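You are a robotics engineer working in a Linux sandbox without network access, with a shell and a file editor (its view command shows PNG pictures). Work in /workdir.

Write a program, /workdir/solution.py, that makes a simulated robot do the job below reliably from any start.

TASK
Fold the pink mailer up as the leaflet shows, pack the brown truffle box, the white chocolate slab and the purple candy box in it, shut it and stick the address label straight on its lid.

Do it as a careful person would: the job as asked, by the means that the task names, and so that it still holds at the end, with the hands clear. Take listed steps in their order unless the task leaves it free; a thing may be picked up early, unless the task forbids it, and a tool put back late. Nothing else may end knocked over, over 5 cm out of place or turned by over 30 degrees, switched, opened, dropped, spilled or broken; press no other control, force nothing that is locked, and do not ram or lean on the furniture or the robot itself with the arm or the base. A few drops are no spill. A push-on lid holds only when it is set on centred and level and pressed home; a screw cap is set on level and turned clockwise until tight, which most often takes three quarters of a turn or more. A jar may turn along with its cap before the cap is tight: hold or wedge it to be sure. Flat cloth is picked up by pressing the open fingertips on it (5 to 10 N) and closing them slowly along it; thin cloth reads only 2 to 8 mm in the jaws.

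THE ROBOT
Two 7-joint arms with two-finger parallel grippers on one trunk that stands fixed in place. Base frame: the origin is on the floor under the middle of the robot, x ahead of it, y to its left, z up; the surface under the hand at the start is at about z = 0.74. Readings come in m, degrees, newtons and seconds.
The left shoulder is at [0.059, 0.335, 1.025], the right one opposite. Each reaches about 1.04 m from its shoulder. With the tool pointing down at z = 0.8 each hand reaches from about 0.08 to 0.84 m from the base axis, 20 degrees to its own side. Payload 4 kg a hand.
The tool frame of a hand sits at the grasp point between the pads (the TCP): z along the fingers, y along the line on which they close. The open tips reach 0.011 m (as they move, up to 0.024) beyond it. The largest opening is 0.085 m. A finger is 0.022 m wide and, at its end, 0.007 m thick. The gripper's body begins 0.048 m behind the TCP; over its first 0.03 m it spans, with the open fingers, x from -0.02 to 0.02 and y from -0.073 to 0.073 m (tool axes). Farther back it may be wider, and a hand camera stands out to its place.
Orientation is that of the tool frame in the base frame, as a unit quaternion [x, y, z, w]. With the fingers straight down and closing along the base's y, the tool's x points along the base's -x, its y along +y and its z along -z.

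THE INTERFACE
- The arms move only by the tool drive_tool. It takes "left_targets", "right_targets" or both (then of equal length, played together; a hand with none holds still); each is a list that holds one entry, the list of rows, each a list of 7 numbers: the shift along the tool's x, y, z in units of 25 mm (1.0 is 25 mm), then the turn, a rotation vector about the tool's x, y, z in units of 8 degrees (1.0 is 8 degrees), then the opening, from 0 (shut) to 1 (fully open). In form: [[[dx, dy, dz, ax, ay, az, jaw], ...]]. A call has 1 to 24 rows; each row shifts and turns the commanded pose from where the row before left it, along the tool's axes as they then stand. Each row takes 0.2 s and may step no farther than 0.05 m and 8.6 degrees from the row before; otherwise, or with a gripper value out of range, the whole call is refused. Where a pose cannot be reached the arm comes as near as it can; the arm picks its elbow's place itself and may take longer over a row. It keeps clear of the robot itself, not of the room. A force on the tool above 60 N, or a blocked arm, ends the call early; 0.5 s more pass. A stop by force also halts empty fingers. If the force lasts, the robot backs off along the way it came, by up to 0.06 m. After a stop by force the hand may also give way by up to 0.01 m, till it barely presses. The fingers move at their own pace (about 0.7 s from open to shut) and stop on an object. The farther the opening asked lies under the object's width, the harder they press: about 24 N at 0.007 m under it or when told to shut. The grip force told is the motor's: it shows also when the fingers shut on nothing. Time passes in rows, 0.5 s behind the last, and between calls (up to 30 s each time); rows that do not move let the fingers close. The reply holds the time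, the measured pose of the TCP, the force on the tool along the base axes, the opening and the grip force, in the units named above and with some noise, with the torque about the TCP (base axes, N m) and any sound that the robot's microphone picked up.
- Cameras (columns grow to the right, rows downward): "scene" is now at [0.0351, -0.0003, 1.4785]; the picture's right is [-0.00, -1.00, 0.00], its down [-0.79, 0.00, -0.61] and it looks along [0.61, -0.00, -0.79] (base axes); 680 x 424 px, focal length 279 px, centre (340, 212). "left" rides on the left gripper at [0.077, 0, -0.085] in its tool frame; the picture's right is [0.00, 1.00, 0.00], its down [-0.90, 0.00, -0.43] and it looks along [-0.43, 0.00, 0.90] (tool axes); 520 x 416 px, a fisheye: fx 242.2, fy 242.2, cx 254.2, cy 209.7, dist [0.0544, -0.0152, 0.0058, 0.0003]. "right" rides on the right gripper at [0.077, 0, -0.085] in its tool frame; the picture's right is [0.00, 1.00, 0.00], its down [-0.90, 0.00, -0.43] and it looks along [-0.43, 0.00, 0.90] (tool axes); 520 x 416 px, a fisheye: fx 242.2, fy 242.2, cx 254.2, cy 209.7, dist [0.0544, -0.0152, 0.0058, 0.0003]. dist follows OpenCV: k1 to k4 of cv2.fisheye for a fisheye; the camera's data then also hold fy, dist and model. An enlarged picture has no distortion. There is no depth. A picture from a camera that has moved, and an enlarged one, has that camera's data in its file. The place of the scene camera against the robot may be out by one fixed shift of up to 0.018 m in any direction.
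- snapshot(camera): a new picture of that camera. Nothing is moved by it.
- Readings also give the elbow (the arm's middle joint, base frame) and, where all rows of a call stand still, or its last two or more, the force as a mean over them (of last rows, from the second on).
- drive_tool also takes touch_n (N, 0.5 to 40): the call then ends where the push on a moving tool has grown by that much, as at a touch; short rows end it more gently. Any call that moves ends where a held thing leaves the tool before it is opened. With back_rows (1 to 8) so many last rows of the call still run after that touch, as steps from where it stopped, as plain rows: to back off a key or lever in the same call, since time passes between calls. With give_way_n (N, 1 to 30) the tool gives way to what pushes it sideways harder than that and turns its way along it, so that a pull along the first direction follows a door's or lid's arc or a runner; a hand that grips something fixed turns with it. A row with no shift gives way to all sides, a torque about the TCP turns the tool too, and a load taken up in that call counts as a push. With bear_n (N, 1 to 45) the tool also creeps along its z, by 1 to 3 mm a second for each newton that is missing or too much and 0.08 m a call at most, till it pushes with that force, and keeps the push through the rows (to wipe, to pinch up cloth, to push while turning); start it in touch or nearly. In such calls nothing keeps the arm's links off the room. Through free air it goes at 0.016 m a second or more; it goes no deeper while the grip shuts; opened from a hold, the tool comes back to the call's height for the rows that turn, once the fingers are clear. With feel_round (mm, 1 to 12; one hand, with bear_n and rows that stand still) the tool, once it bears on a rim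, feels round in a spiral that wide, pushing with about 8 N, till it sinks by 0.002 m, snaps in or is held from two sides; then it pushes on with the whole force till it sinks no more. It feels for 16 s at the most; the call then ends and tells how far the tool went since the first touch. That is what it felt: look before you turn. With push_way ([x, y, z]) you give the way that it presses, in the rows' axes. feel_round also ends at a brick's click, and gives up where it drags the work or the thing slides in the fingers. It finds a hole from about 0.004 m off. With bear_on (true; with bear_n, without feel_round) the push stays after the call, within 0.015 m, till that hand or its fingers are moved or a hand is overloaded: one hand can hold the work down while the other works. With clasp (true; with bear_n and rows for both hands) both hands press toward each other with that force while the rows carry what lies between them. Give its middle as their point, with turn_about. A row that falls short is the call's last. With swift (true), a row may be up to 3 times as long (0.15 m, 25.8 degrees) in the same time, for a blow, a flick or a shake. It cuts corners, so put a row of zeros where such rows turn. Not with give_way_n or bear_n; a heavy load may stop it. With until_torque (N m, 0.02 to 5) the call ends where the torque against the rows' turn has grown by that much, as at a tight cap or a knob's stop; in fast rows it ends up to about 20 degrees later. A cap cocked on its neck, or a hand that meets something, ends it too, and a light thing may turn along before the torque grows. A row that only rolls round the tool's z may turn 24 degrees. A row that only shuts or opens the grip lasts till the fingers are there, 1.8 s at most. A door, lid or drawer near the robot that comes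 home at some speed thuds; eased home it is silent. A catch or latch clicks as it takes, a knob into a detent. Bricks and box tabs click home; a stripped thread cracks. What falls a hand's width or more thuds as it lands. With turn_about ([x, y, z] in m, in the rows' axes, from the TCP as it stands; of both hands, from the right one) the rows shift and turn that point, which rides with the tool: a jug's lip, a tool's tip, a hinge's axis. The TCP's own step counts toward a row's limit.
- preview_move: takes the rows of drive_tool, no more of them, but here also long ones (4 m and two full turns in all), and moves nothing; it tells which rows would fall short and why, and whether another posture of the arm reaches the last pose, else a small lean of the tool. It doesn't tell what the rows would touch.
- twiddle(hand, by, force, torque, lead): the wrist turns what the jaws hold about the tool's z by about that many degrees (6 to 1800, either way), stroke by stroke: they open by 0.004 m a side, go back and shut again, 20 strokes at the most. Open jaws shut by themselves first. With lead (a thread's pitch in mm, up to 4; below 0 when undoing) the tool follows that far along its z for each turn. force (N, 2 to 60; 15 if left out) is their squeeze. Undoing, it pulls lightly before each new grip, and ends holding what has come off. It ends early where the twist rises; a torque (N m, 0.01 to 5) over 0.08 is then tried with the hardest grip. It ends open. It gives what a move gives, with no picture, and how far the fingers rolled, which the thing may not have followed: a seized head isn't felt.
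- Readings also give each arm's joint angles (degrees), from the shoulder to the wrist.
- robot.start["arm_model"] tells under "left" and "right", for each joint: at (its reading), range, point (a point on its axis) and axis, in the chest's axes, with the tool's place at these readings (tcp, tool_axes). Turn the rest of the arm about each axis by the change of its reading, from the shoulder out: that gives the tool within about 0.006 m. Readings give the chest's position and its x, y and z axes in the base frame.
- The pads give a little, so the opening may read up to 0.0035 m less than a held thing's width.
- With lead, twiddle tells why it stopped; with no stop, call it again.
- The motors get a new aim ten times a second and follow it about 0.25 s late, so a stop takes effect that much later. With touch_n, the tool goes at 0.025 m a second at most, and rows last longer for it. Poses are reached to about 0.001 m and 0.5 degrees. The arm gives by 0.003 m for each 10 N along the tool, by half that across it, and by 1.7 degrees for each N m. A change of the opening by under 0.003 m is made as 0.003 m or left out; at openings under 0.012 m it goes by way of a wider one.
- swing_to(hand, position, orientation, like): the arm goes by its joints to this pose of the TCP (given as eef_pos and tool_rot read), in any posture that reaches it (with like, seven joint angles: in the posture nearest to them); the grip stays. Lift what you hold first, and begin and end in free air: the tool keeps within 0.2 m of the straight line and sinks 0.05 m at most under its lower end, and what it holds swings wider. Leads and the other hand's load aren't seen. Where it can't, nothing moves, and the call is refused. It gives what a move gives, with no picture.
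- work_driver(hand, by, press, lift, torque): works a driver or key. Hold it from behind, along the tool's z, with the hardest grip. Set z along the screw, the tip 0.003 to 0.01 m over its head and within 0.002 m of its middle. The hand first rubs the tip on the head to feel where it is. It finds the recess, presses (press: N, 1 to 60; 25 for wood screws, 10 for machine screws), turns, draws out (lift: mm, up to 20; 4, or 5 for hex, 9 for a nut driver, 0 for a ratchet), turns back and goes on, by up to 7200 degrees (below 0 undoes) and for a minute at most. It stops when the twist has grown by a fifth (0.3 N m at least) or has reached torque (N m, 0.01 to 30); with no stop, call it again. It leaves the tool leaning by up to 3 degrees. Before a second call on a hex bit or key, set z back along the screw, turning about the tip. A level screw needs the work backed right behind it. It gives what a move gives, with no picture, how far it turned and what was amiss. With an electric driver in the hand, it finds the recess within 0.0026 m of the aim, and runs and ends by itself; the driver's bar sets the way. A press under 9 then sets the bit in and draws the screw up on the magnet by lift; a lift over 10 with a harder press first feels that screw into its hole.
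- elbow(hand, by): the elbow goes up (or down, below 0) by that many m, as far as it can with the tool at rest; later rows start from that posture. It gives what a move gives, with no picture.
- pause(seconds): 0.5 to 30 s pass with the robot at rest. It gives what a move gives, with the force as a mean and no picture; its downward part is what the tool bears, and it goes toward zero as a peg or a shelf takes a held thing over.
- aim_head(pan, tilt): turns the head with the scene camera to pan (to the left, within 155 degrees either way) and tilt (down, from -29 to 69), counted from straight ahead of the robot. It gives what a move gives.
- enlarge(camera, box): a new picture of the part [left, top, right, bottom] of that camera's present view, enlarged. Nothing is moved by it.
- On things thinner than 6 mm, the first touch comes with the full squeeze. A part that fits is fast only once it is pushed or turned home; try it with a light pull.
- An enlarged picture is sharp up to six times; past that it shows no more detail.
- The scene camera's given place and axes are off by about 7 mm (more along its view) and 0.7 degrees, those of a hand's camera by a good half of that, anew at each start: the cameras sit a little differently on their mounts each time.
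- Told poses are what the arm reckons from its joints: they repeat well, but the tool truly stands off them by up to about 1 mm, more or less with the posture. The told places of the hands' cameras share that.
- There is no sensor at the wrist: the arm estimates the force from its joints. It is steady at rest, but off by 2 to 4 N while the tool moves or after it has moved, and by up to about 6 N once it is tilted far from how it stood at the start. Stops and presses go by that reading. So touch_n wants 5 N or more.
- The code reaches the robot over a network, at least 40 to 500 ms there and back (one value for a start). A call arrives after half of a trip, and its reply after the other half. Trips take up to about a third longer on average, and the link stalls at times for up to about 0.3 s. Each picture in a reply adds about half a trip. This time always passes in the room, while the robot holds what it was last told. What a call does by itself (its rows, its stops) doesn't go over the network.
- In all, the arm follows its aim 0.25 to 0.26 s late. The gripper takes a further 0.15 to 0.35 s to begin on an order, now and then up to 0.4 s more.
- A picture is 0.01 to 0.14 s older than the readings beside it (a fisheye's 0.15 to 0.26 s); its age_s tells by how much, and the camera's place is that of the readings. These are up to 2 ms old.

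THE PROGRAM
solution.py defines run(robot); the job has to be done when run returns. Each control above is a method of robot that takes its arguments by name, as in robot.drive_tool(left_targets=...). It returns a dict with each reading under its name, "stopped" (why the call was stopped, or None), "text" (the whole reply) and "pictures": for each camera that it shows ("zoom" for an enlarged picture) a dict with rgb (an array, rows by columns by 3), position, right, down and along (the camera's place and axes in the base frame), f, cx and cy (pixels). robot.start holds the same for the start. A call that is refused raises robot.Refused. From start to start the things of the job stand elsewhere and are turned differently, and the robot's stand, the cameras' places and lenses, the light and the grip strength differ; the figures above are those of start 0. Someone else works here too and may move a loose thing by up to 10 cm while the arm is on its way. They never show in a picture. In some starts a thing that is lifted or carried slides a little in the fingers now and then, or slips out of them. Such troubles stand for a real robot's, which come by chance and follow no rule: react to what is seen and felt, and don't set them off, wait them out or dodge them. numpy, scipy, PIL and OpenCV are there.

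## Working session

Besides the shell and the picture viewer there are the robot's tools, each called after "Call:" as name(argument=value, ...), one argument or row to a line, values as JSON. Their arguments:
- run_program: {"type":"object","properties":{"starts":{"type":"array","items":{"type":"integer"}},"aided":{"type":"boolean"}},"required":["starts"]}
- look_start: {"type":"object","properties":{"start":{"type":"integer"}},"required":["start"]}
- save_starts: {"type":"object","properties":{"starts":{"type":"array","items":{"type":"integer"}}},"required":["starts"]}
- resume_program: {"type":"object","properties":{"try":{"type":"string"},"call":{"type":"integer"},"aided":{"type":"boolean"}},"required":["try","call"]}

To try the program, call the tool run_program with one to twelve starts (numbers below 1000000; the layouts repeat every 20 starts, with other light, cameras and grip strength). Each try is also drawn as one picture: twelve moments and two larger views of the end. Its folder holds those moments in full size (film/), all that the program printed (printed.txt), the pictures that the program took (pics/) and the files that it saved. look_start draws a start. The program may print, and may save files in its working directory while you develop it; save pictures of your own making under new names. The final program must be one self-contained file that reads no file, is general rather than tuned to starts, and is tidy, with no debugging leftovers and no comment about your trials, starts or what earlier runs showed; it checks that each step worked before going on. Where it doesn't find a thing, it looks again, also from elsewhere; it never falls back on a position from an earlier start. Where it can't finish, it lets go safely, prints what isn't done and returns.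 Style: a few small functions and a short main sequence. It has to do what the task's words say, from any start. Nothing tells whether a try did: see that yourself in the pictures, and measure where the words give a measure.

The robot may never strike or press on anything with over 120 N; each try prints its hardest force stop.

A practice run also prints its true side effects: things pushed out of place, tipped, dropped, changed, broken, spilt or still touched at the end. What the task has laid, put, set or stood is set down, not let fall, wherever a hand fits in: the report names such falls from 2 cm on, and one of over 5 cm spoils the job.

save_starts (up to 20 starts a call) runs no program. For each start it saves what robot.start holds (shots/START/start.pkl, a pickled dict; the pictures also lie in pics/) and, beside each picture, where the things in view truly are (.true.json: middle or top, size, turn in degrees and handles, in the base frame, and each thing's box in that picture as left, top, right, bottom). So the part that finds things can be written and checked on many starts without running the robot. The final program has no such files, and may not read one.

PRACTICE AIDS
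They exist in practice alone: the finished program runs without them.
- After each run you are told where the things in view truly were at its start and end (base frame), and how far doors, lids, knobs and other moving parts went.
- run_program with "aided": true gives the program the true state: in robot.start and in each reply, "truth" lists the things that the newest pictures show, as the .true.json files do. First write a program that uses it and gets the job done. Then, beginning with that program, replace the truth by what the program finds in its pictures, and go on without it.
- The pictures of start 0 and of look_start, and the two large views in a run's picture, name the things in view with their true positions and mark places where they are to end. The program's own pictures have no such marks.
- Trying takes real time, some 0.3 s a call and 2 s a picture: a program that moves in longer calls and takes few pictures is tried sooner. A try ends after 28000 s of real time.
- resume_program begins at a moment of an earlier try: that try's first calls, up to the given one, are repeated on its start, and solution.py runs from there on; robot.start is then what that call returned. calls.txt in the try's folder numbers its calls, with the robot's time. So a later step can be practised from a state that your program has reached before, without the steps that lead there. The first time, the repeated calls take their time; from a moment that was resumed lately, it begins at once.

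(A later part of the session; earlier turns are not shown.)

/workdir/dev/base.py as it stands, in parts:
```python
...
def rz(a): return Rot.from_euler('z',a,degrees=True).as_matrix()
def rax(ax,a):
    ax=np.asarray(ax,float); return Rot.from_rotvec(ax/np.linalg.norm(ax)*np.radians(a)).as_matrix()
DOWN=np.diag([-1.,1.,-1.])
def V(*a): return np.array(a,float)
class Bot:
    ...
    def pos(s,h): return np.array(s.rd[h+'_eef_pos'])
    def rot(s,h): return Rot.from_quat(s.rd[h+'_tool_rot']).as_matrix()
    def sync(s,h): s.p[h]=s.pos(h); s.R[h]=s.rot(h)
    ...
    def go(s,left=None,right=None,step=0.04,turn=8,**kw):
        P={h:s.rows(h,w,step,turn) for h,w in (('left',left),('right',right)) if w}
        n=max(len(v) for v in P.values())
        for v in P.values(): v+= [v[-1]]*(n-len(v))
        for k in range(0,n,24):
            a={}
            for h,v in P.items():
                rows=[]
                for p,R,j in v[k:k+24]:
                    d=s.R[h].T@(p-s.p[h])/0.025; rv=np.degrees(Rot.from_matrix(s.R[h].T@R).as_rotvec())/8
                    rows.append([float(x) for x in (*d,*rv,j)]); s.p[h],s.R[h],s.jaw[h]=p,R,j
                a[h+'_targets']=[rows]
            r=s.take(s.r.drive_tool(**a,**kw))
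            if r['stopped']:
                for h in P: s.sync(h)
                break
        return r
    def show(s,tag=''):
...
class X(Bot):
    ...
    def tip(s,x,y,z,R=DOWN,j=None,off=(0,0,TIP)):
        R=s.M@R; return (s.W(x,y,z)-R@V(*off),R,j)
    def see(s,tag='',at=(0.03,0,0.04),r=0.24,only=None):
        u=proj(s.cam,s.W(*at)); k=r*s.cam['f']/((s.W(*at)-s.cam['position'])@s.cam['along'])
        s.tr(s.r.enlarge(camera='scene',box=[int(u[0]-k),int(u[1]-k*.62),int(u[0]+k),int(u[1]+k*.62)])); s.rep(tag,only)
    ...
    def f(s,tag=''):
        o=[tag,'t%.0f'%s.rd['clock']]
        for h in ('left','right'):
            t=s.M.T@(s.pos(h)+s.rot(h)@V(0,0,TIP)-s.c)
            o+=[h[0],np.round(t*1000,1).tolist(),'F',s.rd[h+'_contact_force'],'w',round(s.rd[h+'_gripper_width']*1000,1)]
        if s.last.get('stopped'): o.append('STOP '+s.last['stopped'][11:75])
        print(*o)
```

Call:
run_program(
  starts=[4],
  aided=true,
)

```text
start 4: the program ran to its end; ended at 56 s after 26 calls; force stops 0; side effects: none; picture: runs/007_start4/film.png
truly, at the start (base frame, m): pink mailer middle [0.465, -0.02, 0.749], turned -90.0 degrees; brown truffle box middle [0.53, 0.318, 0.757], turned -133.0 degrees; pink mailer inside top [0.469, -0.02, 0.751], turned -90.0 degrees; white chocolate slab middle [0.688, 0.226, 0.756], turned 98.0 degrees; purple candy box middle [0.64, 0.358, 0.757], turned 137.0 degrees; address label middle [0.513, -0.34, 0.824], turned -90.0 degrees; pink mailer right back ear middle [0.552, -0.135, 0.749], turned to 0.0 degrees (shut 90.0, open 0.0); pink mailer right outer wall middle [0.465, -0.145, 0.749], turned to 0.0 degrees (shut 90.0, open 0.0); pink mailer right wall top middle [0.465, -0.18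, 0.749], turned to -0.0 degrees (shut 90.0, open 0.0); pink mailer right inner wall middle [0.465, -0.214, 0.749], turned to -0.0 degrees (shut 90.0, open 0.0); pink mailer right lid wing middle [0.64, -0.125, 0.749], turned to 0.0 degrees (shut 90.0, open 0.0); pink mailer back wall middle [0.553, -0.02, 0.749], turned to -0.0 degrees (shut 90.0, open 0.0); label feeder middle [0.571, -0.34, 0.785], turned -90.0 degrees; pink mailer right front ear middle [0.378, -0.135, 0.749], turned to -0.0 degrees (shut 90.0, open 0.0); parcel board middle [0.56, -0.02, 0.744], turned -90.0 degrees; pink mailer lid middle [0.639, -0.02, 0.749], turned to 0.0 degrees (shut 90.0, open 0.0)
truly, at the end (base frame, m): pink mailer middle [0.465, -0.02, 0.749], turned -90.0 degrees; brown truffle box middle [0.53, 0.318, 0.757], turned -133.0 degrees; pink mailer inside top [0.469, -0.02, 0.751], turned -90.0 degrees; white chocolate slab middle [0.688, 0.226, 0.756], turned 98.0 degrees; purple candy box middle [0.64, 0.358, 0.757], turned 137.0 degrees; address label middle [0.513, -0.34, 0.824], turned -90.0 degrees; pink mailer left outer wall middle [0.465, 0.105, 0.749], turned to 0.0 degrees (shut 90.0, open 0.0); pink mailer left back ear middle [0.552, 0.095, 0.749], turned to 0.0 degrees (shut 90.0, open 0.0); pink mailer front wall middle [0.377, -0.02, 0.749], turned to 0.0 degrees (shut 90.0, open 0.0); pink mailer left wall top middle [0.465, 0.14, 0.749], turned to -0.0 degrees (shut 90.0, open 0.0); pink mailer right front ear middle [0.378, -0.135, 0.749], turned to -0.0 degrees (shut 90.0, open 0.0); pink mailer back wall middle [0.553, -0.02, 0.749], turned to -0.0 degrees (shut 90.0, open 0.0); pink mailer left inner wall middle [0.465, 0.174, 0.749], turned to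 -0.0 degrees (shut 90.0, open 0.0); pink mailer left front ear middle [0.378, 0.095, 0.749], turned to -0.0 degrees (shut 90.0, open 0.0); parcel board middle [0.56, -0.02, 0.744], turned -90.0 degrees; pink mailer left lid wing middle [0.64, 0.085, 0.749], turned to 0.0 degrees (shut 90.0, open 0.0)
truly, parts that move: pink mailer right back ear turns from 90 (shut) to 0 (open) degrees: 0 at the start, 0 to 0 on the way, 0 at the end; pink mailer right outer wall turns from 90 (shut) to 0 (open) degrees: 0 at the start, 0 to 0 on the way, 0 at the end; pink mailer right wall top turns from 90 (shut) to 0 (open) degrees: -0 at the start, -0 to -0 on the way, -0 at the end; pink mailer right inner wall turns from 90 (shut) to 0 (open) degrees: -0 at the start, -0 to -0 on the way, -0 at the end; pink mailer right lid wing turns from 90 (shut) to 0 (open) degrees: 0 at the start, 0 to 0 on the way, 0 at the end; pink mailer back wall turns from 90 (shut) to 0 (open) degrees: -0 at the start, -0 to -0 on the way, -0 at the end; pink mailer right front ear turns from 90 (shut) to 0 (open) degrees: -0 at the start, -0 to -0 on the way, -0 at the end; pink mailer lid turns from 90 (shut) to 0 (open) degrees: 0 at the start, 0 to 0 on the way, 0 at the end
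near t5 l [22.5, 76.4, 88.7] F [-0.9, -2.0, 2.3] w 0.0 r [-136.9, -45.8, 39.2] F [-2.0, 0.3, 0.1] w 0.0
hold t9 l [22.1, 75.9, 74.2] F [-2.2, -1.4, 1.1] w 0.0 r [-137.1, -45.4, 38.8] F [-1.7, 0.2, 0.1] w 0.0
press t10 l [22.2, 76.6, 71.3] F [-2.2, -3.1, 0.7] w 0.0 r [-137.1, -45.5, 38.8] F [-1.8, 0.3, 0.1] w 0.0
up t11 l [22.1, 76.7, 71.3] F [-2.1, -2.9, 0.8] w 0.0 r [-137.4, -45.5, 31.4] F [-0.9, 1.0, 0.0] w 0.0
push t12 l [22.1, 76.6, 71.4] F [-2.2, -3.0, 0.5] w 0.0 r [-131.5, -45.2, 31.1] F [-1.8, -0.4, -1.6] w 0.0
push t13 l [22.1, 76.7, 71.3] F [-2.1, -3.1, 0.6] w 0.0 r [-130.6, -45.2, 31.3] F [-1.2, 0.2, -1.1] w 0.0
push t14 l [22.1, 76.7, 71.4] F [-2.2, -3.3, 0.5] w 0.0 r [-129.6, -45.2, 31.2] F [-1.1, -0.2, -1.0] w 0.0
push t15 l [22.1, 76.7, 71.3] F [-2.3, -3.1, 0.6] w 0.0 r [-128.9, -45.0, 31.2] F [-1.7, 0.1, -0.5] w 0.0
20 t17 l [22.1, 76.6, 71.3] F [-2.1, -3.1, 0.7] w 0.0 r [-125.4, -45.6, 52.0] F [-0.1, 1.6, -0.7] w 0.0
20 [0.465, -0.02, 0.749] -90.0 0 BW=-0 FW=0 LBE=0 LFE=-0 LIW=-0 LOW=0 LWT=-0 RFE=-0 ROW=0
45 t20 l [22.1, 76.6, 71.4] F [-2.2, -3.0, 0.6] w 0.0 r [-110.6, -44.9, 74.0] F [-1.8, -2.0, -1.1] w 0.0
45 [0.465, -0.02, 0.749] -90.0 0 BW=-0 FW=0 LBE=0 LFE=-0 LIW=-0 LOW=0 LWT=-0 RFE=-0 ROW=0
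90 t22 l [22.1, 76.7, 71.4] F [-2.2, -3.1, 0.5] w 0.0 r [-69.7, -45.8, 75.5] F [-2.0, 0.3, -0.6] w 0.0
90 [0.465, -0.02, 0.749] -90.0 0 BW=-0 FW=0 LBE=0 LFE=-0 LIW=-0 LOW=0 LWT=-0 RFE=-0 ROW=0
off t25 l [22.1, 76.7, 71.3] F [-2.2, -3.0, 0.6] w 0.0 r [-130.8, -45.6, 76.1] F [-0.5, 0.4, 1.2] w 0.0
off [0.465, -0.02, 0.749] -90.0 0 BW=-0 FW=0 LBE=0 LFE=-0 LIW=-0 LLW=0 LOW=0 LWT=-0 RFE=-0
later [0.465, -0.02, 0.749] -90.0 0 BW=-0 FW=0 LBE=0 LFE=-0 LIW=-0 LLW=0 LOW=0 LWT=-0 RFE=-0
120 t40 l [22.1, 76.7, 71.4] F [-2.5, -3.1, 0.5] w 0.0 r [-43.8, -46.0, 75.6] F [0.4, -1.6, -1.3] w 0.0
120 [0.465, -0.02, 0.749] -90.0 0 BW=-0 FW=0 LBE=0 LFE=-0 LIW=-0 LOW=0 LWT=-0 RFE=-0 ROW=0
off t43 l [22.1, 76.7, 71.3] F [-2.2, -3.0, 0.5] w 0.0 r [-130.5, -45.0, 76.1] F [-0.7, 0.5, -0.6] w 0.0
off [0.465, -0.02, 0.749] -90.0 0 BW=-0 FW=0 LBE=0 LFE=-0 LIW=-0 LLW=0 LOW=0 LWT=-0 RFE=-0
later [0.465, -0.02, 0.749] -90.0 0 BW=-0 FW=0 LBE=0 LFE=-0 LIW=-0 LLW=0 LOW=0 LWT=-0 RFE=-0
```

```bash
cd /workdir; python3 - <<'E'
s=open('dev/base.py').read()
s=s.replace("""            if r['stopped']:
                for h in P: s.sync(h)
                break
""","""            notes=[l for l in r['text'].split('\\n') if not l.startswith(('clock','left_','right_','chest','head','left joints','right joints','stopped in row'))]
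            if notes: print('NOTE',' | '.join(notes)[:500])
            if r['stopped']:
                for h in P: s.sync(h)
                break
            for h in P:
                if np.linalg.norm(s.pos(h)-s.p[h])>0.012 or 'fell short' in r['text']:
                    print('SHORT',h,np.round((s.pos(h)-s.p[h])*1000),s.rd[h+'_joint angles']); s.sync(h)
""")
open('dev/base.py','w').write(s)
E
cat > dev/e.py <<'E'
def run(robot):
    b=X(robot)
    RL=rax([1,0,0],-25)@rz(-90)@DOWN
    r=b.go(left=[b.tip(0.03,0.06,0.1,RL,0)],right=[b.tip(-0.136,-0.045,0.1,DOWN,0)]); print(r['text']); print([k for k in r])
    RL=rax([1,0,0],-25)@rz(90)@DOWN
    r=b.go(left=[b.tip(0.03,0.2,0.2,DOWN,0),b.tip(0.03,0.2,0.2,RL,0)],right=[b.tip(-0.136,-0.045,0.1,DOWN,0)]); b.f()
    r=b.go(left=[b.tip(0.03,0.06,0.1,RL,0)]); b.f(); print(b.rd['left_joint angles'])
    r=b.go(left=[b.tip(0.03,0.06,0.015,RL,0)],right=[b.tip(-0.136,-0.045,0.008,DOWN,0)]); b.f('near'); print(b.rd['left_joint angles'])
E
cat dev/base.py dev/e.py > solution.py
```

```text
(no output)
```

Call:
run_program(
  starts=[4],
  aided=true,
)

```text
start 4: the program ran to its end; ended at 15 s after 5 calls; force stops 0; side effects: none; picture: runs/008_start4/film.png
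truly, at the start (base frame, m): pink mailer middle [0.465, -0.02, 0.749], turned -90.0 degrees; brown truffle box middle [0.53, 0.318, 0.757], turned -133.0 degrees; pink mailer inside top [0.469, -0.02, 0.751], turned -90.0 degrees; white chocolate slab middle [0.688, 0.226, 0.756], turned 98.0 degrees; purple candy box middle [0.64, 0.358, 0.757], turned 137.0 degrees; address label middle [0.513, -0.34, 0.824], turned -90.0 degrees; pink mailer right back ear middle [0.552, -0.135, 0.749], turned to 0.0 degrees (shut 90.0, open 0.0); pink mailer right outer wall middle [0.465, -0.145, 0.749], turned to 0.0 degrees (shut 90.0, open 0.0); pink mailer right wall top middle [0.465, -0.18, 0.749], turned to -0.0 degrees (shut 90.0, open 0.0); pink mailer right inner wall middle [0.465, -0.214, 0.749], turned to -0.0 degrees (shut 90.0, open 0.0); pink mailer right lid wing middle [0.64, -0.125, 0.749], turned to 0.0 degrees (shut 90.0, open 0.0); pink mailer back wall middle [0.553, -0.02, 0.749], turned to -0.0 degrees (shut 90.0, open 0.0); label feeder middle [0.571, -0.34, 0.785], turned -90.0 degrees; pink mailer right front ear middle [0.378, -0.135, 0.749], turned to -0.0 degrees (shut 90.0, open 0.0); parcel board middle [0.56, -0.02, 0.744], turned -90.0 degrees; pink mailer lid middle [0.639, -0.02, 0.749], turned to 0.0 degrees (shut 90.0, open 0.0)
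truly, at the end (base frame, m): pink mailer middle [0.465, -0.02, 0.749], turned -90.0 degrees; brown truffle box middle [0.53, 0.318, 0.757], turned -133.0 degrees; pink mailer inside top [0.469, -0.02, 0.751], turned -90.0 degrees; white chocolate slab middle [0.688, 0.226, 0.756], turned 98.0 degrees; purple candy box middle [0.64, 0.358, 0.757], turned 137.0 degrees; address label middle [0.513, -0.34, 0.824], turned -90.0 degrees; pink mailer left outer wall middle [0.465, 0.105, 0.749], turned to 0.0 degrees (shut 90.0, open 0.0); pink mailer front wall middle [0.377, -0.02, 0.749], turned to 0.0 degrees (shut 90.0, open 0.0); pink mailer left back ear middle [0.552, 0.095, 0.749], turned to 0.0 degrees (shut 90.0, open 0.0); pink mailer right front ear middle [0.378, -0.135, 0.749], turned to -0.0 degrees (shut 90.0, open 0.0); pink mailer back wall middle [0.553, -0.02, 0.749], turned to -0.0 degrees (shut 90.0, open 0.0); pink mailer left wall top middle [0.465, 0.14, 0.749], turned to -0.0 degrees (shut 90.0, open 0.0); parcel board middle [0.56, -0.02, 0.744], turned -90.0 degrees; pink mailer left front ear middle [0.378, 0.095, 0.749], turned to -0.0 degrees (shut 90.0, open 0.0); pink mailer left inner wall middle [0.465, 0.174, 0.749], turned to -0.0 degrees (shut 90.0, open 0.0); pink mailer left lid wing middle [0.64, 0.085, 0.749], turned to 0.0 degrees (shut 90.0, open 0.0)
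truly, parts that move: pink mailer right back ear turns from 90 (shut) to 0 (open) degrees: 0 at the start, 0 to 0 on the way, 0 at the end; pink mailer right outer wall turns from 90 (shut) to 0 (open) degrees: 0 at the start, 0 to 0 on the way, 0 at the end; pink mailer right wall top turns from 90 (shut) to 0 (open) degrees: -0 at the start, -0 to -0 on the way, -0 at the end; pink mailer right inner wall turns from 90 (shut) to 0 (open) degrees: -0 at the start, -0 to -0 on the way, -0 at the end; pink mailer right lid wing turns from 90 (shut) to 0 (open) degrees: 0 at the start, 0 to 0 on the way, 0 at the end; pink mailer back wall turns from 90 (shut) to 0 (open) degrees: -0 at the start, -0 to -0 on the way, -0 at the end; pink mailer right front ear turns from 90 (shut) to 0 (open) degrees: -0 at the start, -0 to -0 on the way, -0 at the end; pink mailer lid turns from 90 (shut) to 0 (open) degrees: 0 at the start, 0 to 0 on the way, 0 at the end
NOTE left hand out of reach, approached as far as the arm can: row 12 (row 12: joint 7 at its end (1 is at the shoulder); short by 0.021 m and 7.0 degrees)
SHORT left [-7. 13. 19.] [-13.9, 94.5, -122.7, 101.2, 88.5, 99.6, 175.2]
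clock: 4.1
left_eef_pos: [0.4884, 0.0633, 0.889]
left_tool_rot: [0.64, 0.741, -0.143, 0.143]
left_contact_force: [-1.6, -1.2, 1.3]
left_moment: [0.16, -0.24, 0.27]
left_gripper_width: 0.0
left_gripper_force: 26.2
left_joint angles: [-13.9, 94.5, -122.7, 101.2, 88.5, 99.6, 175.2]
left_elbow: [0.464, 0.4449, 0.9969]
left hand out of reach, approached as far as the arm can: row 12 (row 12: joint 7 at its end (1 is at the shoulder); short by 0.021 m and 7.0 degrees)
right_eef_pos: [0.3285, -0.0654, 0.8719]
right_tool_rot: [0.001, 1.0, 0.0, 0.0]
right_contact_force: [0.5, -1.7, 0.7]
right_moment: [0.41, 0.03, -0.09]
right_gripper_width: 0.0
right_gripper_force: 25.8
right_joint angles: [16.1, 28.6, -39.0, 113.3, 24.5, 46.5, 110.9]
right_elbow: [0.2522, -0.282, 1.3961]
left joints allow a turn about the tool's z of: [0.0, -360.0]
right joints allow a turn about the tool's z of: [360.0, -110.0]
chest position: [-0.0001, 0.0, 1.0248]
chest axes: [[1.0, 0.0, 0.0], [0.0, 1.0, 0.0], [0.0, 0.0, 1.0]]
head pan, tilt: [3.1, 54.3]
['stopped', 'text', 'clock', 'left_eef_pos', 'left_tool_rot', 'left_contact_force', 'left_moment', 'left_gripper_width', 'left_gripper_force', 'left_joint angles', 'left_elbow', 'left hand out of reach, approached as far as the arm can', 'right_eef_pos', 'right_tool_rot', 'right_contact_force', 'right_moment', 'right_gripper_width', 'right_gripper_force', 'right_joint angles', 'right_elbow', "left joints allow a turn about the tool's z of", "right joints allow a turn about the tool's z of", 'chest position', 'chest axes', 'head pan, tilt', 'truth', 'pictures']
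 t10 l [29.8, 200.2, 200.3] F [-1.6, -3.6, 0.5] w 0.0 r [-136.6, -45.4, 99.8] F [0.4, -2.4, 0.7] w 0.0
 t12 l [30.6, 60.3, 99.2] F [-2.7, -2.7, 1.7] w 0.0 r [-136.6, -45.4, 99.8] F [0.3, -2.4, 0.4] w 0.0
[-20.6, 62.7, -78.0, 98.6, 54.0, 52.5, 23.0]
near t14 l [30.2, 61.0, 14.6] F [-1.9, -2.7, 3.4] w 0.0 r [-137.0, -45.4, 8.3] F [0.6, -2.8, -2.3] w 0.0
[-18.5, 68.7, -69.7, 101.9, 62.8, 43.4, 19.7]
```

```bash
cd /workdir; sed -i "s/or 'fell short' in r\['text'\]/or h+' hand out of reach' in r['text']/" dev/base.py; cat > dev/e.py <<'E'
def run(robot):
    b=X(robot)
    RL=rax([1,0,0],-25)@rz(90)@DOWN
    b.go(left=[b.tip(0.03,0.06,0.1,RL,0)],right=[b.tip(-0.136,-0.045,0.1,DOWN,0)])
    b.go(left=[b.tip(0.03,0.06,0.015,RL,0)],right=[b.tip(-0.136,-0.045,0.008,DOWN,0)]); b.f('near')
    r=b.go(left=[b.tip(0.03,0.06,0.0,RL,0)],touch_n=8,step=0.002); b.f('hold')
    b.go(left=[(b.p['left']-V(0,0,0.003),)]); b.f('press')
    b.go(right=[b.tip(-0.136,-0.045,0.0003,DOWN,0)]); b.f('up')
    for x in (-0.131,-0.130,-0.129,-0.128):
        b.go(right=[b.tip(x,-0.045,0.0003,DOWN,0)]); b.f('push')
    L=0.128-0.011-0.0565
    def arc(a): a=np.radians(a); return b.tip(-0.0565-L*np.cos(a)-0.011,-0.045,0.0003+L*np.sin(a))
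    b.go(right=[arc(a) for a in (3,6,9,12,15,20)]); b.f('20'); b.see('20')
    b.go(right=[arc(a) for a in (25,30,35,40,45)]); b.f('45'); b.see('45')
    b.go(right=[b.tip(-0.0565-0.0125,-0.045,0.045)],step=0.01); b.f('90'); b.see('90')
    b.go(right=[b.tip(-0.13,-0.045,0.045)],step=0.01); b.f('off'); b.see('off')
    robot.pause(seconds=10); b.see('later')
    b.go(right=[b.tip(-0.0565-0.0125+0.025,-0.045,0.045)],step=0.01); b.f('120'); b.see('120')
    b.go(right=[b.tip(-0.13,-0.045,0.045)],step=0.01); b.f('off'); b.see('off')
    robot.pause(seconds=10); b.see('later')
E
cat dev/base.py dev/e.py > solution.py
```

```text
(no output)
```

Call:
run_program(
  starts=[4],
  aided=true,
)

```text
start 4: the program ran to its end; ended at 54 s after 26 calls; force stops 0; side effects: gift mailer is still touched; picture: runs/009_start4/film.png
truly, at the start (base frame, m): pink mailer middle [0.465, -0.02, 0.749], turned -90.0 degrees; brown truffle box middle [0.53, 0.318, 0.757], turned -133.0 degrees; pink mailer inside top [0.469, -0.02, 0.751], turned -90.0 degrees; white chocolate slab middle [0.688, 0.226, 0.756], turned 98.0 degrees; purple candy box middle [0.64, 0.358, 0.757], turned 137.0 degrees; address label middle [0.513, -0.34, 0.824], turned -90.0 degrees; pink mailer right back ear middle [0.552, -0.135, 0.749], turned to 0.0 degrees (shut 90.0, open 0.0); pink mailer right outer wall middle [0.465, -0.145, 0.749], turned to 0.0 degrees (shut 90.0, open 0.0); pink mailer right wall top middle [0.465, -0.18, 0.749], turned to -0.0 degrees (shut 90.0, open 0.0); pink mailer right inner wall middle [0.465, -0.214, 0.749], turned to -0.0 degrees (shut 90.0, open 0.0); pink mailer right lid wing middle [0.64, -0.125, 0.749], turned to 0.0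 degrees (shut 90.0, open 0.0); pink mailer back wall middle [0.553, -0.02, 0.749], turned to -0.0 degrees (shut 90.0, open 0.0); label feeder middle [0.571, -0.34, 0.785], turned -90.0 degrees; pink mailer right front ear middle [0.378, -0.135, 0.749], turned to -0.0 degrees (shut 90.0, open 0.0); parcel board middle [0.56, -0.02, 0.744], turned -90.0 degrees; pink mailer lid middle [0.639, -0.02, 0.749], turned to 0.0 degrees (shut 90.0, open 0.0)
truly, at the end (base frame, m): pink mailer middle [0.466, -0.02, 0.749], turned -89.0 degrees; brown truffle box middle [0.53, 0.318, 0.757], turned -133.0 degrees; pink mailer inside top [0.47, -0.02, 0.751], turned -89.0 degrees; white chocolate slab middle [0.688, 0.226, 0.756], turned 98.0 degrees; purple candy box middle [0.64, 0.358, 0.757], turned 137.0 degrees; address label middle [0.513, -0.34, 0.824], turned -90.0 degrees; pink mailer left outer wall middle [0.465, 0.105, 0.749], turned to 0.0 degrees (shut 90.0, open 0.0); pink mailer left back ear middle [0.552, 0.095, 0.749], turned to 0.0 degrees (shut 90.0, open 0.0); pink mailer front wall middle [0.378, -0.021, 0.75], turned to 1.0 degrees (shut 90.0, open 0.0); pink mailer back wall middle [0.554, -0.02, 0.749], turned to 0.0 degrees (shut 90.0, open 0.0); pink mailer left wall top middle [0.465, 0.139, 0.749], turned to -0.0 degrees (shut 90.0, open 0.0); parcel board middle [0.56, -0.02, 0.744], turned -90.0 degrees; pink mailer right front ear middle [0.38, -0.136, 0.75], turned to -0.0 degrees (shut 90.0, open 0.0); pink mailer left front ear middle [0.378, 0.094, 0.75], turned to -0.0 degrees (shut 90.0, open 0.0); pink mailer left inner wall middle [0.464, 0.174, 0.749], turned to -0.0 degrees (shut 90.0, open 0.0); pink mailer left lid wing middle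 [0.64, 0.086, 0.749], turned to 0.0 degrees (shut 90.0, open 0.0)
truly, parts that move: pink mailer right back ear turns from 90 (shut) to 0 (open) degrees: 0 at the start, 0 to 0 on the way, 0 at the end; pink mailer right outer wall turns from 90 (shut) to 0 (open) degrees: 0 at the start, 0 to 0 on the way, -0 at the end; pink mailer right wall top turns from 90 (shut) to 0 (open) degrees: -0 at the start, -0 to -0 on the way, -0 at the end; pink mailer right inner wall turns from 90 (shut) to 0 (open) degrees: -0 at the start, -0 to -0 on the way, -0 at the end; pink mailer right lid wing turns from 90 (shut) to 0 (open) degrees: 0 at the start, 0 to 0 on the way, 0 at the end; pink mailer back wall turns from 90 (shut) to 0 (open) degrees: -0 at the start, -0 to -0 on the way, 0 at the end; pink mailer right front ear turns from 90 (shut) to 0 (open) degrees: -0 at the start, -0 to -0 on the way, -0 at the end; pink mailer lid turns from 90 (shut) to 0 (open) degrees: 0 at the start, 0 to 0 on the way, 0 at the end
near t5 l [29.6, 60.2, 14.9] F [-1.2, -2.3, 1.1] w 0.0 r [-137.2, -45.2, 8.4] F [-2.0, 0.4, -0.6] w 0.0
hold t8 l [30.1, 60.7, 6.9] F [-1.9, -1.2, 2.1] w 0.0 r [-137.0, -45.6, 8.4] F [-2.1, 0.9, -0.7] w 0.0 STOP row 8 (left hand): the force on the tool changed by as much as w
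press t9 l [30.1, 60.6, 6.8] F [-2.9, -0.6, 6.7] w 0.0 r [-137.1, -45.6, 8.4] F [-2.1, 1.0, -0.7] w 0.0
up t10 l [30.1, 60.6, 6.7] F [-3.1, -0.6, 7.0] w 0.0 r [-137.2, -45.7, 0.5] F [-1.5, 0.7, -1.1] w 0.0
push t11 l [30.1, 60.6, 6.7] F [-3.1, -0.7, 7.0] w 0.0 r [-132.4, -45.7, 1.0] F [-1.5, 1.1, -0.7] w 0.0
push t12 l [30.1, 60.6, 6.7] F [-2.9, -0.7, 7.0] w 0.0 r [-131.2, -45.7, 1.0] F [-2.2, 0.7, -1.2] w 0.0
push t13 l [30.1, 60.6, 6.7] F [-2.9, -0.7, 6.8] w 0.0 r [-130.3, -45.6, 0.9] F [-1.8, 1.1, -0.9] w 0.0
push t14 l [30.2, 60.5, 6.8] F [-2.5, -0.9, 6.7] w 0.0 r [-129.8, -45.7, 1.0] F [-4.2, 1.0, -0.8] w 0.0
20 t16 l [30.4, 60.3, 6.9] F [-2.5, -1.0, 6.8] w 0.0 r [-125.3, -46.0, 21.4] F [0.7, 2.3, -0.3] w 0.0
20 [0.466, -0.02, 0.749] -89.0 0 BW=0 FW=1 LBE=0 LFE=0 LIW=-0 LLW=0 LOW=0 LWT=-0 RFE=0
45 t19 l [30.4, 60.3, 6.9] F [-2.5, -1.0, 6.6] w 0.0 r [-110.9, -45.7, 43.7] F [-0.8, -0.7, -0.7] w 0.0
45 [0.466, -0.02, 0.749] -89.0 0 BW=0 FW=1 LBE=0 LFE=0 LIW=-0 LLW=0 LOW=0 LWT=-0 RFE=0
90 t21 l [30.6, 60.3, 6.9] F [-2.6, -1.0, 7.0] w 0.0 r [-70.2, -46.6, 44.9] F [-0.1, 0.4, -1.5] w 0.0
90 [0.466, -0.02, 0.749] -89.0 0 BW=0 FW=1 LBE=0 LFE=0 LIW=-0 LOW=0 LWT=-0 RFE=0 ROW=0
off t24 l [30.5, 60.3, 6.9] F [-2.4, -1.1, 6.7] w 0.0 r [-130.6, -45.7, 46.0] F [-0.1, -0.8, -1.2] w 0.0
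off [0.466, -0.02, 0.749] -89.0 0 BW=0 FW=1 LBE=0 LFE=0 LIW=-0 LLW=0 LOW=0 LWT=-0 RFE=0
later [0.466, -0.02, 0.749] -89.0 0 BW=0 FW=1 LBE=0 LFE=0 LIW=-0 LLW=0 LOW=0 LWT=-0 RFE=0
120 t39 l [30.6, 60.2, 6.9] F [-2.4, -1.0, 6.5] w 0.0 r [-44.8, -45.5, 45.2] F [-0.5, 1.3, 0.6] w 0.0
120 [0.466, -0.02, 0.749] -89.0 0 BW=0 FW=1 LBE=0 LFE=0 LIW=-0 LOW=0 LWT=-0 RFE=-0 ROW=-0
off t42 l [30.6, 60.2, 6.9] F [-2.3, -1.4, 6.0] w 0.0 r [-131.1, -46.0, 46.0] F [0.2, -0.1, -1.3] w 0.0
off [0.466, -0.02, 0.749] -89.0 0 BW=0 FW=1 LBE=0 LFE=0 LIW=-0 LLW=0 LOW=0 LWT=-0 RFE=-0
later [0.466, -0.02, 0.749] -89.0 0 BW=0 FW=1 LBE=0 LFE=-0 LIW=-0 LLW=0 LOW=0 LWT=-0 RFE=-0
```

```bash
cd /workdir; cat > dev/e.py <<'E'
def run(robot):
    b=X(robot)
    RL=rax([1,0,0],-25)@rz(90)@DOWN
    b.go(left=[b.tip(0.01,0.07,0.1,RL,0.6)],right=[b.tip(-0.136,-0.045,0.1,DOWN,0)])
    b.go(left=[b.tip(0.01,0.07,0.012,RL)],right=[b.tip(-0.136,-0.045,0.008,DOWN,0)])
    r=b.go(left=[b.tip(0.01,0.07,-0.01,RL)],touch_n=8,step=0.002); b.f('hold')
    b.go(left=[(b.p['left']-V(0,0,0.007),)]); b.f('press')
    b.go(right=[b.tip(-0.136,-0.045,-0.0003,DOWN,0)]); b.f('up')
    for x in (-0.130,-0.128,-0.127):
        b.go(right=[b.tip(x,-0.045,-0.0003,DOWN,0)]); b.f('push')
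    L=0.127-0.011-0.0565
    def arc(a): a=np.radians(a); return b.tip(-0.0565-L*np.cos(a)-0.011,-0.045,-0.0003+L*np.sin(a))
    sm=dict(at=(-0.07,0.04,0.03),r=0.06)
    for a in (2,4,7,12,20):
        b.go(right=[arc(a)]); b.f(a); b.see(a,**sm)
    b.go(right=[arc(a) for a in (25,30,35,40,45)]); b.f('45'); b.see('45',**sm)
    b.go(right=[b.tip(-0.0565-0.0125,-0.045,0.045)],step=0.01); b.f('90'); b.see('90')
    b.go(right=[b.tip(-0.13,-0.045,0.045)],step=0.01); b.see('off',**sm)
    robot.pause(seconds=10); b.see('later',**sm)
    b.go(right=[b.tip(-0.0565-0.0125+0.025,-0.045,0.045)],step=0.01); b.f('120'); b.see('120',**sm)
    b.go(right=[b.tip(-0.13,-0.045,0.045)],step=0.01); b.see('off',**sm)
    robot.pause(seconds=10); b.see('later')
E
cat dev/base.py dev/e.py > solution.py
```

```text
(no output)
```

Call:
run_program(
  starts=[4],
  aided=true,
)

```text
start 4: the program ran to its end; ended at 59 s after 33 calls; force stops 0; side effects: gift mailer is still touched; picture: runs/010_start4/film.png
truly, at the start (base frame, m): pink mailer middle [0.465, -0.02, 0.749], turned -90.0 degrees; brown truffle box middle [0.53, 0.318, 0.757], turned -133.0 degrees; pink mailer inside top [0.469, -0.02, 0.751], turned -90.0 degrees; white chocolate slab middle [0.688, 0.226, 0.756], turned 98.0 degrees; purple candy box middle [0.64, 0.358, 0.757], turned 137.0 degrees; address label middle [0.513, -0.34, 0.824], turned -90.0 degrees; pink mailer right back ear middle [0.552, -0.135, 0.749], turned to 0.0 degrees (shut 90.0, open 0.0); pink mailer right outer wall middle [0.465, -0.145, 0.749], turned to 0.0 degrees (shut 90.0, open 0.0); pink mailer right wall top middle [0.465, -0.18, 0.749], turned to -0.0 degrees (shut 90.0, open 0.0); pink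 mailer right inner wall middle [0.465, -0.214, 0.749], turned to -0.0 degrees (shut 90.0, open 0.0); pink mailer right lid wing middle [0.64, -0.125, 0.749], turned to 0.0 degrees (shut 90.0, open 0.0); pink mailer back wall middle [0.553, -0.02, 0.749], turned to -0.0 degrees (shut 90.0, open 0.0); label feeder middle [0.571, -0.34, 0.785], turned -90.0 degrees; pink mailer right front ear middle [0.378, -0.135, 0.749], turned to -0.0 degrees (shut 90.0, open 0.0); parcel board middle [0.56, -0.02, 0.744], turned -90.0 degrees; pink mailer lid middle [0.639, -0.02, 0.749], turned to 0.0 degrees (shut 90.0, open 0.0)
truly, at the end (base frame, m): pink mailer middle [0.466, -0.02, 0.749], turned -90.0 degrees; brown truffle box middle [0.53, 0.318, 0.757], turned -133.0 degrees; pink mailer inside top [0.47, -0.02, 0.751], turned -90.0 degrees; white chocolate slab middle [0.688, 0.226, 0.756], turned 98.0 degrees; purple candy box middle [0.64, 0.358, 0.757], turned 137.0 degrees; address label middle [0.513, -0.34, 0.824], turned -90.0 degrees; pink mailer left outer wall middle [0.466, 0.105, 0.749], turned to 0.0 degrees (shut 90.0, open 0.0); pink mailer left wall top middle [0.465, 0.139, 0.749], turned to -0.0 degrees (shut 90.0, open 0.0); pink mailer left back ear middle [0.552, 0.095, 0.749], turned to 0.0 degrees (shut 90.0, open 0.0); pink mailer front wall middle [0.378, -0.021, 0.75], turned to 1.2 degrees (shut 90.0, open 0.0); pink mailer left front ear middle [0.379, 0.094, 0.75], turned to 0.0 degrees (shut 90.0, open 0.0); pink mailer right front ear middle [0.38, -0.136, 0.75], turned to -0.0 degrees (shut 90.0, open 0.0); pink mailer back wall middle [0.554, -0.02, 0.749], turned to 0.0 degrees (shut 90.0, open 0.0); pink mailer left inner wall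 middle [0.465, 0.174, 0.749], turned to -0.0 degrees (shut 90.0, open 0.0); parcel board middle [0.56, -0.02, 0.744], turned -90.0 degrees; pink mailer left lid wing middle [0.64, 0.086, 0.749], turned to 0.0 degrees (shut 90.0, open 0.0)
truly, parts that move: pink mailer right back ear turns from 90 (shut) to 0 (open) degrees: 0 at the start, 0 to 0 on the way, 0 at the end; pink mailer right outer wall turns from 90 (shut) to 0 (open) degrees: 0 at the start, 0 to 0 on the way, -0 at the end; pink mailer right wall top turns from 90 (shut) to 0 (open) degrees: -0 at the start, -0 to -0 on the way, -0 at the end; pink mailer right inner wall turns from 90 (shut) to 0 (open) degrees: -0 at the start, -0 to -0 on the way, -0 at the end; pink mailer right lid wing turns from 90 (shut) to 0 (open) degrees: 0 at the start, 0 to 0 on the way, 0 at the end; pink mailer back wall turns from 90 (shut) to 0 (open) degrees: -0 at the start, -0 to -0 on the way, 0 at the end; pink mailer right front ear turns from 90 (shut) to 0 (open) degrees: -0 at the start, -0 to -0 on the way, -0 at the end; pink mailer lid turns from 90 (shut) to 0 (open) degrees: 0 at the start, 0 to 0 on the way, 0 at the end
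t hand): the force on the tool changed by as much as w
press t9 l [10.5, 70.7, 3.5] F [-3.6, 0.0, 14.1] w 52.5 r [-137.5, -45.3, 8.3] F [-2.1, 0.3, -1.1] w 0.0
up t10 l [10.6, 70.5, 3.7] F [-3.8, 0.3, 14.3] w 52.5 r [-137.6, -45.1, 0.0] F [-0.3, -0.1, -1.3] w 0.0
push t11 l [10.6, 70.5, 3.7] F [-3.9, 0.1, 14.2] w 52.5 r [-131.5, -45.2, -0.1] F [-1.1, -0.2, -0.4] w 0.0
push t12 l [10.7, 70.5, 3.7] F [-3.5, 0.2, 14.0] w 52.5 r [-130.1, -45.2, 0.4] F [-2.9, -0.1, 0.2] w 0.0
push t13 l [10.7, 70.6, 3.7] F [-3.6, 0.0, 13.9] w 52.5 r [-129.9, -45.3, 0.5] F [-4.7, -0.4, 0.6] w 0.0
2 t14 l [10.9, 70.5, 3.7] F [-3.5, -0.3, 14.0] w 52.5 r [-129.6, -45.7, 1.1] F [-4.6, -0.1, -0.6] w 0.0
2 [0.466, -0.02, 0.749] -90.0 0 BW=0 FW=0.8 LBE=0 LFE=0 LIW=-0 LOW=0 LWT=-0 RFE=-0 ROW=-0
4 t16 l [11.0, 70.4, 3.7] F [-3.2, 0.2, 15.2] w 52.5 r [-129.2, -46.1, 3.7] F [-2.9, 1.3, -1.0] w 0.0
4 [0.466, -0.02, 0.749] -90.0 0 BW=0 FW=1.9 LBE=0 LFE=0 LIW=-0 LOW=0 LWT=-0 RFE=-0 ROW=-0
7 t18 l [11.0, 70.3, 3.7] F [-3.3, 0.0, 14.8] w 52.5 r [-127.8, -45.7, 7.3] F [0.1, 1.5, 0.4] w 0.0
7 [0.466, -0.02, 0.749] -90.0 0 BW=0 FW=1.3 LBE=0 LFE=0 LIW=-0 LOW=0 LWT=-0 RFE=-0 ROW=-0
12 t19 l [11.0, 70.3, 3.7] F [-3.3, 0.0, 14.8] w 52.5 r [-126.7, -45.8, 12.9] F [0.3, 0.9, 0.4] w 0.0
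12 [0.466, -0.02, 0.749] -90.0 0 BW=0 FW=1.3 LBE=0 LFE=0 LIW=-0 LOW=0 LWT=-0 RFE=-0 ROW=-0
20 t21 l [11.0, 70.3, 3.7] F [-3.0, 0.1, 14.6] w 52.5 r [-125.2, -45.9, 20.3] F [-2.2, -0.4, -0.9] w 0.0
20 [0.466, -0.02, 0.749] -90.0 0 BW=0 FW=1.3 LBE=0 LFE=0 LIW=-0 LOW=0 LWT=-0 RFE=-0 ROW=-0
45 t23 l [11.0, 70.2, 3.7] F [-3.1, 0.0, 14.9] w 52.5 r [-110.7, -45.6, 42.3] F [-1.3, 0.0, -2.0] w 0.0
45 [0.466, -0.02, 0.749] -90.0 0 BW=0 FW=1.3 LBE=0 LFE=0 LIW=-0 LOW=0 LWT=-0 RFE=-0 ROW=-0
90 t26 l [11.0, 70.2, 3.7] F [-3.2, 0.0, 14.9] w 52.5 r [-70.2, -45.6, 45.3] F [-1.4, 0.7, 1.0] w 0.0
90 [0.466, -0.02, 0.749] -90.0 0 BW=0 FW=1.3 LBE=0 LFE=0 LIW=-0 LOW=0 LWT=-0 RFE=-0 ROW=-0
off [0.466, -0.02, 0.749] -90.0 0 BW=0 FW=1.3 LBE=0 LFE=0 LIW=-0 LLW=0 LOW=0 LWT=-0 RFE=-0
later [0.466, -0.02, 0.749] -90.0 0 BW=0 FW=1.2 LBE=0 LFE=0 LIW=-0 LLW=0 LOW=0 LWT=-0 RFE=-0
120 t44 l [11.0, 70.0, 3.7] F [-3.2, -0.3, 14.9] w 52.5 r [-44.8, -45.4, 44.9] F [-0.6, -0.1, -0.6] w 0.0
120 [0.466, -0.02, 0.749] -90.0 0 BW=0 FW=1.2 LBE=0 LFE=0 LIW=-0 LOW=0 LWT=-0 RFE=-0 ROW=-0
off [0.466, -0.02, 0.749] -90.0 0 BW=0 FW=1.2 LBE=0 LFE=0 LIW=-0 LLW=0 LOW=0 LWT=-0 RFE=-0
later [0.466, -0.02, 0.749] -90.0 0 BW=0 FW=1.2 LBE=0 LFE=0 LIW=-0 LLW=0 LOW=0 LWT=-0 RFE=-0
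```

```bash
cd /workdir; cat >> dev/base.py <<'E'
def ext(w):
    """How far the fingertips reach beyond the TCP at opening w."""
    return float(np.interp(w,[0,0.02,0.034,0.05,0.065,0.075,0.085],[0.024,0.0238,0.023,0.0208,0.0176,0.0147,0.011]))
E
cat > dev/e.py <<'E'
def run(robot):
    b=X(robot)
    RL=rax([1,0,0],-25)@rz(90)@DOWN
    RR=rax([0,1,0],-6)@rz(90)@DOWN   # tool y = -X
    off=(0,0.0425,0.011)
    b.go(left=[b.tip(0.01,0.2,0.2,RL,0.6)],right=[b.tip(-0.08,-0.1,0.2,rz(a)@DOWN,1) for a in (0,-90,-180,-270)])
    P=lambda x,z:b.tip(x,-0.045,z,RR,1,off)
    b.go(left=[b.tip(0.01,0.07,0.012,RL)],right=[P(-0.126,0.008)])
    r=b.go(left=[b.tip(0.01,0.07,-0.01,RL)],touch_n=8,step=0.002)
    b.go(left=[(b.p['left']-V(0,0,0.008),)]); b.f('press')
    b.go(right=[P(-0.126,-0.01)],touch_n=5,step=0.002)
    def g(t): print(t,np.round(1000*(b.pos('right')+b.rot('right')@V(*off)-b.c),1),b.rd['right_contact_force'],b.rd['right_gripper_width'])
    g('touch'); z0=(b.pos('right')+b.rot('right')@V(*off)-b.c)[2]+0.0002
    for x in (-0.120,-0.117,-0.114):
        b.go(right=[P(x,z0)]); g('push')
    L=0.114-0.0565
    def arc(a): a=np.radians(a); return P(-0.0565-L*np.cos(a),z0+0.0625*np.sin(a))
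    sm=dict(at=(-0.07,0.04,0.03),r=0.06)
    for a in (2,4,7,12,20):
        b.go(right=[arc(a)]); g(a); b.see(a,**sm)
    b.go(right=[P(-0.09,0.03)],step=0.005); g('45'); b.see('45',**sm)
    b.go(right=[P(-0.058,0.045)],step=0.01); g('90'); b.see('90')
    b.go(right=[P(-0.12,0.045)],step=0.01); b.see('off',**sm)
    robot.pause(seconds=10); b.see('later',**sm)
    b.go(right=[P(-0.033,0.045)],step=0.01); g('120'); b.see('120',**sm)
    b.go(right=[P(-0.11,0.045)],step=0.01); b.see('off',**sm)
    robot.pause(seconds=10); b.see('later')
E
cat dev/base.py dev/e.py > solution.py
```

```text
(no output)
```

Call:
run_program(
  starts=[4],
  aided=true,
)

```text
start 4: the program ran to its end; ended at 67 s after 34 calls; force stops 0; side effects: gift mailer is still touched; picture: runs/011_start4/film.png
truly, at the start (base frame, m): pink mailer middle [0.465, -0.02, 0.749], turned -90.0 degrees; brown truffle box middle [0.53, 0.318, 0.757], turned -133.0 degrees; pink mailer inside top [0.469, -0.02, 0.751], turned -90.0 degrees; white chocolate slab middle [0.688, 0.226, 0.756], turned 98.0 degrees; purple candy box middle [0.64, 0.358, 0.757], turned 137.0 degrees; address label middle [0.513, -0.34, 0.824], turned -90.0 degrees; pink mailer right back ear middle [0.552, -0.135, 0.749], turned to 0.0 degrees (shut 90.0, open 0.0); pink mailer right outer wall middle [0.465, -0.145, 0.749], turned to 0.0 degrees (shut 90.0, open 0.0); pink mailer right wall top middle [0.465, -0.18, 0.749], turned to -0.0 degrees (shut 90.0, open 0.0); pink mailer right inner wall middle [0.465, -0.214, 0.749], turned to -0.0 degrees (shut 90.0, open 0.0); pink mailer right lid wing middle [0.64, -0.125, 0.749], turned to 0.0 degrees (shut 90.0, open 0.0); pink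 mailer back wall middle [0.553, -0.02, 0.749], turned to -0.0 degrees (shut 90.0, open 0.0); label feeder middle [0.571, -0.34, 0.785], turned -90.0 degrees; pink mailer right front ear middle [0.378, -0.135, 0.749], turned to -0.0 degrees (shut 90.0, open 0.0); parcel board middle [0.56, -0.02, 0.744], turned -90.0 degrees; pink mailer lid middle [0.639, -0.02, 0.749], turned to 0.0 degrees (shut 90.0, open 0.0)
truly, at the end (base frame, m): pink mailer middle [0.47, -0.02, 0.749], turned -89.0 degrees; brown truffle box middle [0.53, 0.318, 0.757], turned -133.0 degrees; pink mailer inside top [0.474, -0.02, 0.751], turned -89.0 degrees; white chocolate slab middle [0.688, 0.226, 0.756], turned 98.0 degrees; purple candy box middle [0.64, 0.358, 0.757], turned 137.0 degrees; address label middle [0.513, -0.34, 0.824], turned -90.0 degrees; pink mailer left outer wall middle [0.468, 0.105, 0.749], turned to 0.0 degrees (shut 90.0, open 0.0); pink mailer front wall middle [0.382, -0.021, 0.749], turned to 0.0 degrees (shut 90.0, open 0.0); pink mailer left wall top middle [0.468, 0.14, 0.749], turned to -0.0 degrees (shut 90.0, open 0.0); pink mailer left back ear middle [0.555, 0.096, 0.749], turned to 0.0 degrees (shut 90.0, open 0.0); pink mailer right front ear middle [0.385, -0.136, 0.749], turned to -0.0 degrees (shut 90.0, open 0.0); pink mailer left front ear middle [0.382, 0.094, 0.749], turned to 0.0 degrees (shut 90.0, open 0.0); pink mailer back wall middle [0.558, -0.018, 0.749], turned to 0.0 degrees (shut 90.0, open 0.0); pink mailer left inner wall middle [0.467, 0.174, 0.749], turned to -0.0 degrees (shut 90.0, open 0.0); parcel board middle [0.56, -0.02, 0.744], turned -90.0 degrees; pink mailer right outer wall middle [0.472, -0.145, 0.749], turned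 to -0.0 degrees (shut 90.0, open 0.0)
truly, parts that move: pink mailer right back ear turns from 90 (shut) to 0 (open) degrees: 0 at the start, 0 to 0 on the way, 0 at the end; pink mailer right outer wall turns from 90 (shut) to 0 (open) degrees: 0 at the start, 0 to 0 on the way, -0 at the end; pink mailer right wall top turns from 90 (shut) to 0 (open) degrees: -0 at the start, -0 to -0 on the way, -0 at the end; pink mailer right inner wall turns from 90 (shut) to 0 (open) degrees: -0 at the start, -0 to -0 on the way, -0 at the end; pink mailer right lid wing turns from 90 (shut) to 0 (open) degrees: 0 at the start, 0 to 0 on the way, 0 at the end; pink mailer back wall turns from 90 (shut) to 0 (open) degrees: -0 at the start, -0 to -0 on the way, 0 at the end; pink mailer right front ear turns from 90 (shut) to 0 (open) degrees: -0 at the start, -0 to -0 on the way, -0 at the end; pink mailer lid turns from 90 (shut) to 0 (open) degrees: 0 at the start, 0 to 0 on the way, 0 at the end
press t16 l [10.7, 70.4, 3.6] F [-5.1, 0.0, 16.0] w 52.5 r [-83.1, -45.6, -0.8] F [-0.9, 0.1, -2.4] w 85.3
touch [-127.   -45.6    0.4] [0.5, 1.6, -0.6] 0.0853
push [-119.5  -44.9    0.5] [-0.9, 0.8, -0.9] 0.0853
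push [-117.1  -44.6    0.3] [-2.3, 0.5, -1.1] 0.0853
push [-113.4  -44.9    1. ] [-3.2, -0.1, -1.2] 0.0853
2 [-113.4  -44.9    2. ] [-1.3, 1.1, -1.3] 0.0853
2 [0.47, -0.02, 0.749] -89.0 0 BW=0 FW=0 LBE=0 LFE=0 LIW=-0 LOW=0 LWT=-0 RFE=0 ROW=0
4 [-112.9  -45.3    4.6] [-0.9, 0.2, -1.7] 0.0853
4 [0.47, -0.02, 0.749] -89.0 0 BW=0 FW=0 LBE=0 LFE=0 LIW=-0 LOW=0 LWT=-0 RFE=0 ROW=0
7 [-113.   -45.4    8. ] [-0.5, 0.1, -0.7] 0.0853
7 [0.47, -0.02, 0.749] -89.0 0 BW=0 FW=0 LBE=0 LFE=0 LIW=-0 LOW=0 LWT=-0 RFE=0 ROW=0
12 [-111.6  -45.2   13.6] [0.2, 0.1, 0.1] 0.0853
12 [0.47, -0.02, 0.749] -89.0 0 BW=0 FW=0 LBE=0 LFE=0 LIW=-0 LOW=0 LWT=-0 RFE=0 ROW=0
20 [-110.2  -45.7   21.8] [-0.6, -0.4, -0.4] 0.0853
20 [0.47, -0.02, 0.749] -89.0 0 BW=0 FW=0 LBE=0 LFE=0 LIW=-0 LOW=0 LWT=-0 RFE=0 ROW=0
45 [-89.  -45.4  30.2] [-1.6, 0.4, 0.2] 0.0853
45 [0.47, -0.02, 0.749] -89.0 0 BW=0 FW=0 LBE=0 LFE=0 LIW=-0 LOW=0 LWT=-0 RFE=0 ROW=0
90 [-57.6 -45.4  45.3] [-2.2, -3.1, -0.8] 0.0853
90 [0.47, -0.02, 0.749] -89.0 0 BW=0 FW=0 LBE=0 LFE=0 LIW=-0 LOW=0 LWT=-0 RFE=0 ROW=0
off [0.47, -0.02, 0.749] -89.0 0 BW=0 FW=0 LBE=0 LFE=0 LIW=-0 LOW=0 LWT=-0 RFE=0 ROW=0
later [0.47, -0.02, 0.749] -89.0 0 BW=0 FW=0 LBE=0 LFE=0 LIW=-0 LOW=0 LWT=-0 RFE=0 ROW=0
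120 [-32.  -44.6  44.9] [-1.2, 1.1, 0.1] 0.0853
120 [0.47, -0.02, 0.749] -89.0 0 BW=0 FW=0 LBE=0 LFE=0 LIW=-0 LOW=0 LWT=-0 RBE=0 ROW=0
off [0.47, -0.02, 0.749] -89.0 0 BW=0 FW=0 LBE=0 LFE=0 LIW=-0 LOW=0 LWT=-0 RFE=-0 ROW=0
later [0.47, -0.02, 0.749] -89.0 0 BW=0 FW=0 LBE=0 LFE=0 LIW=-0 LOW=0 LWT=-0 RFE=-0 ROW=-0
```

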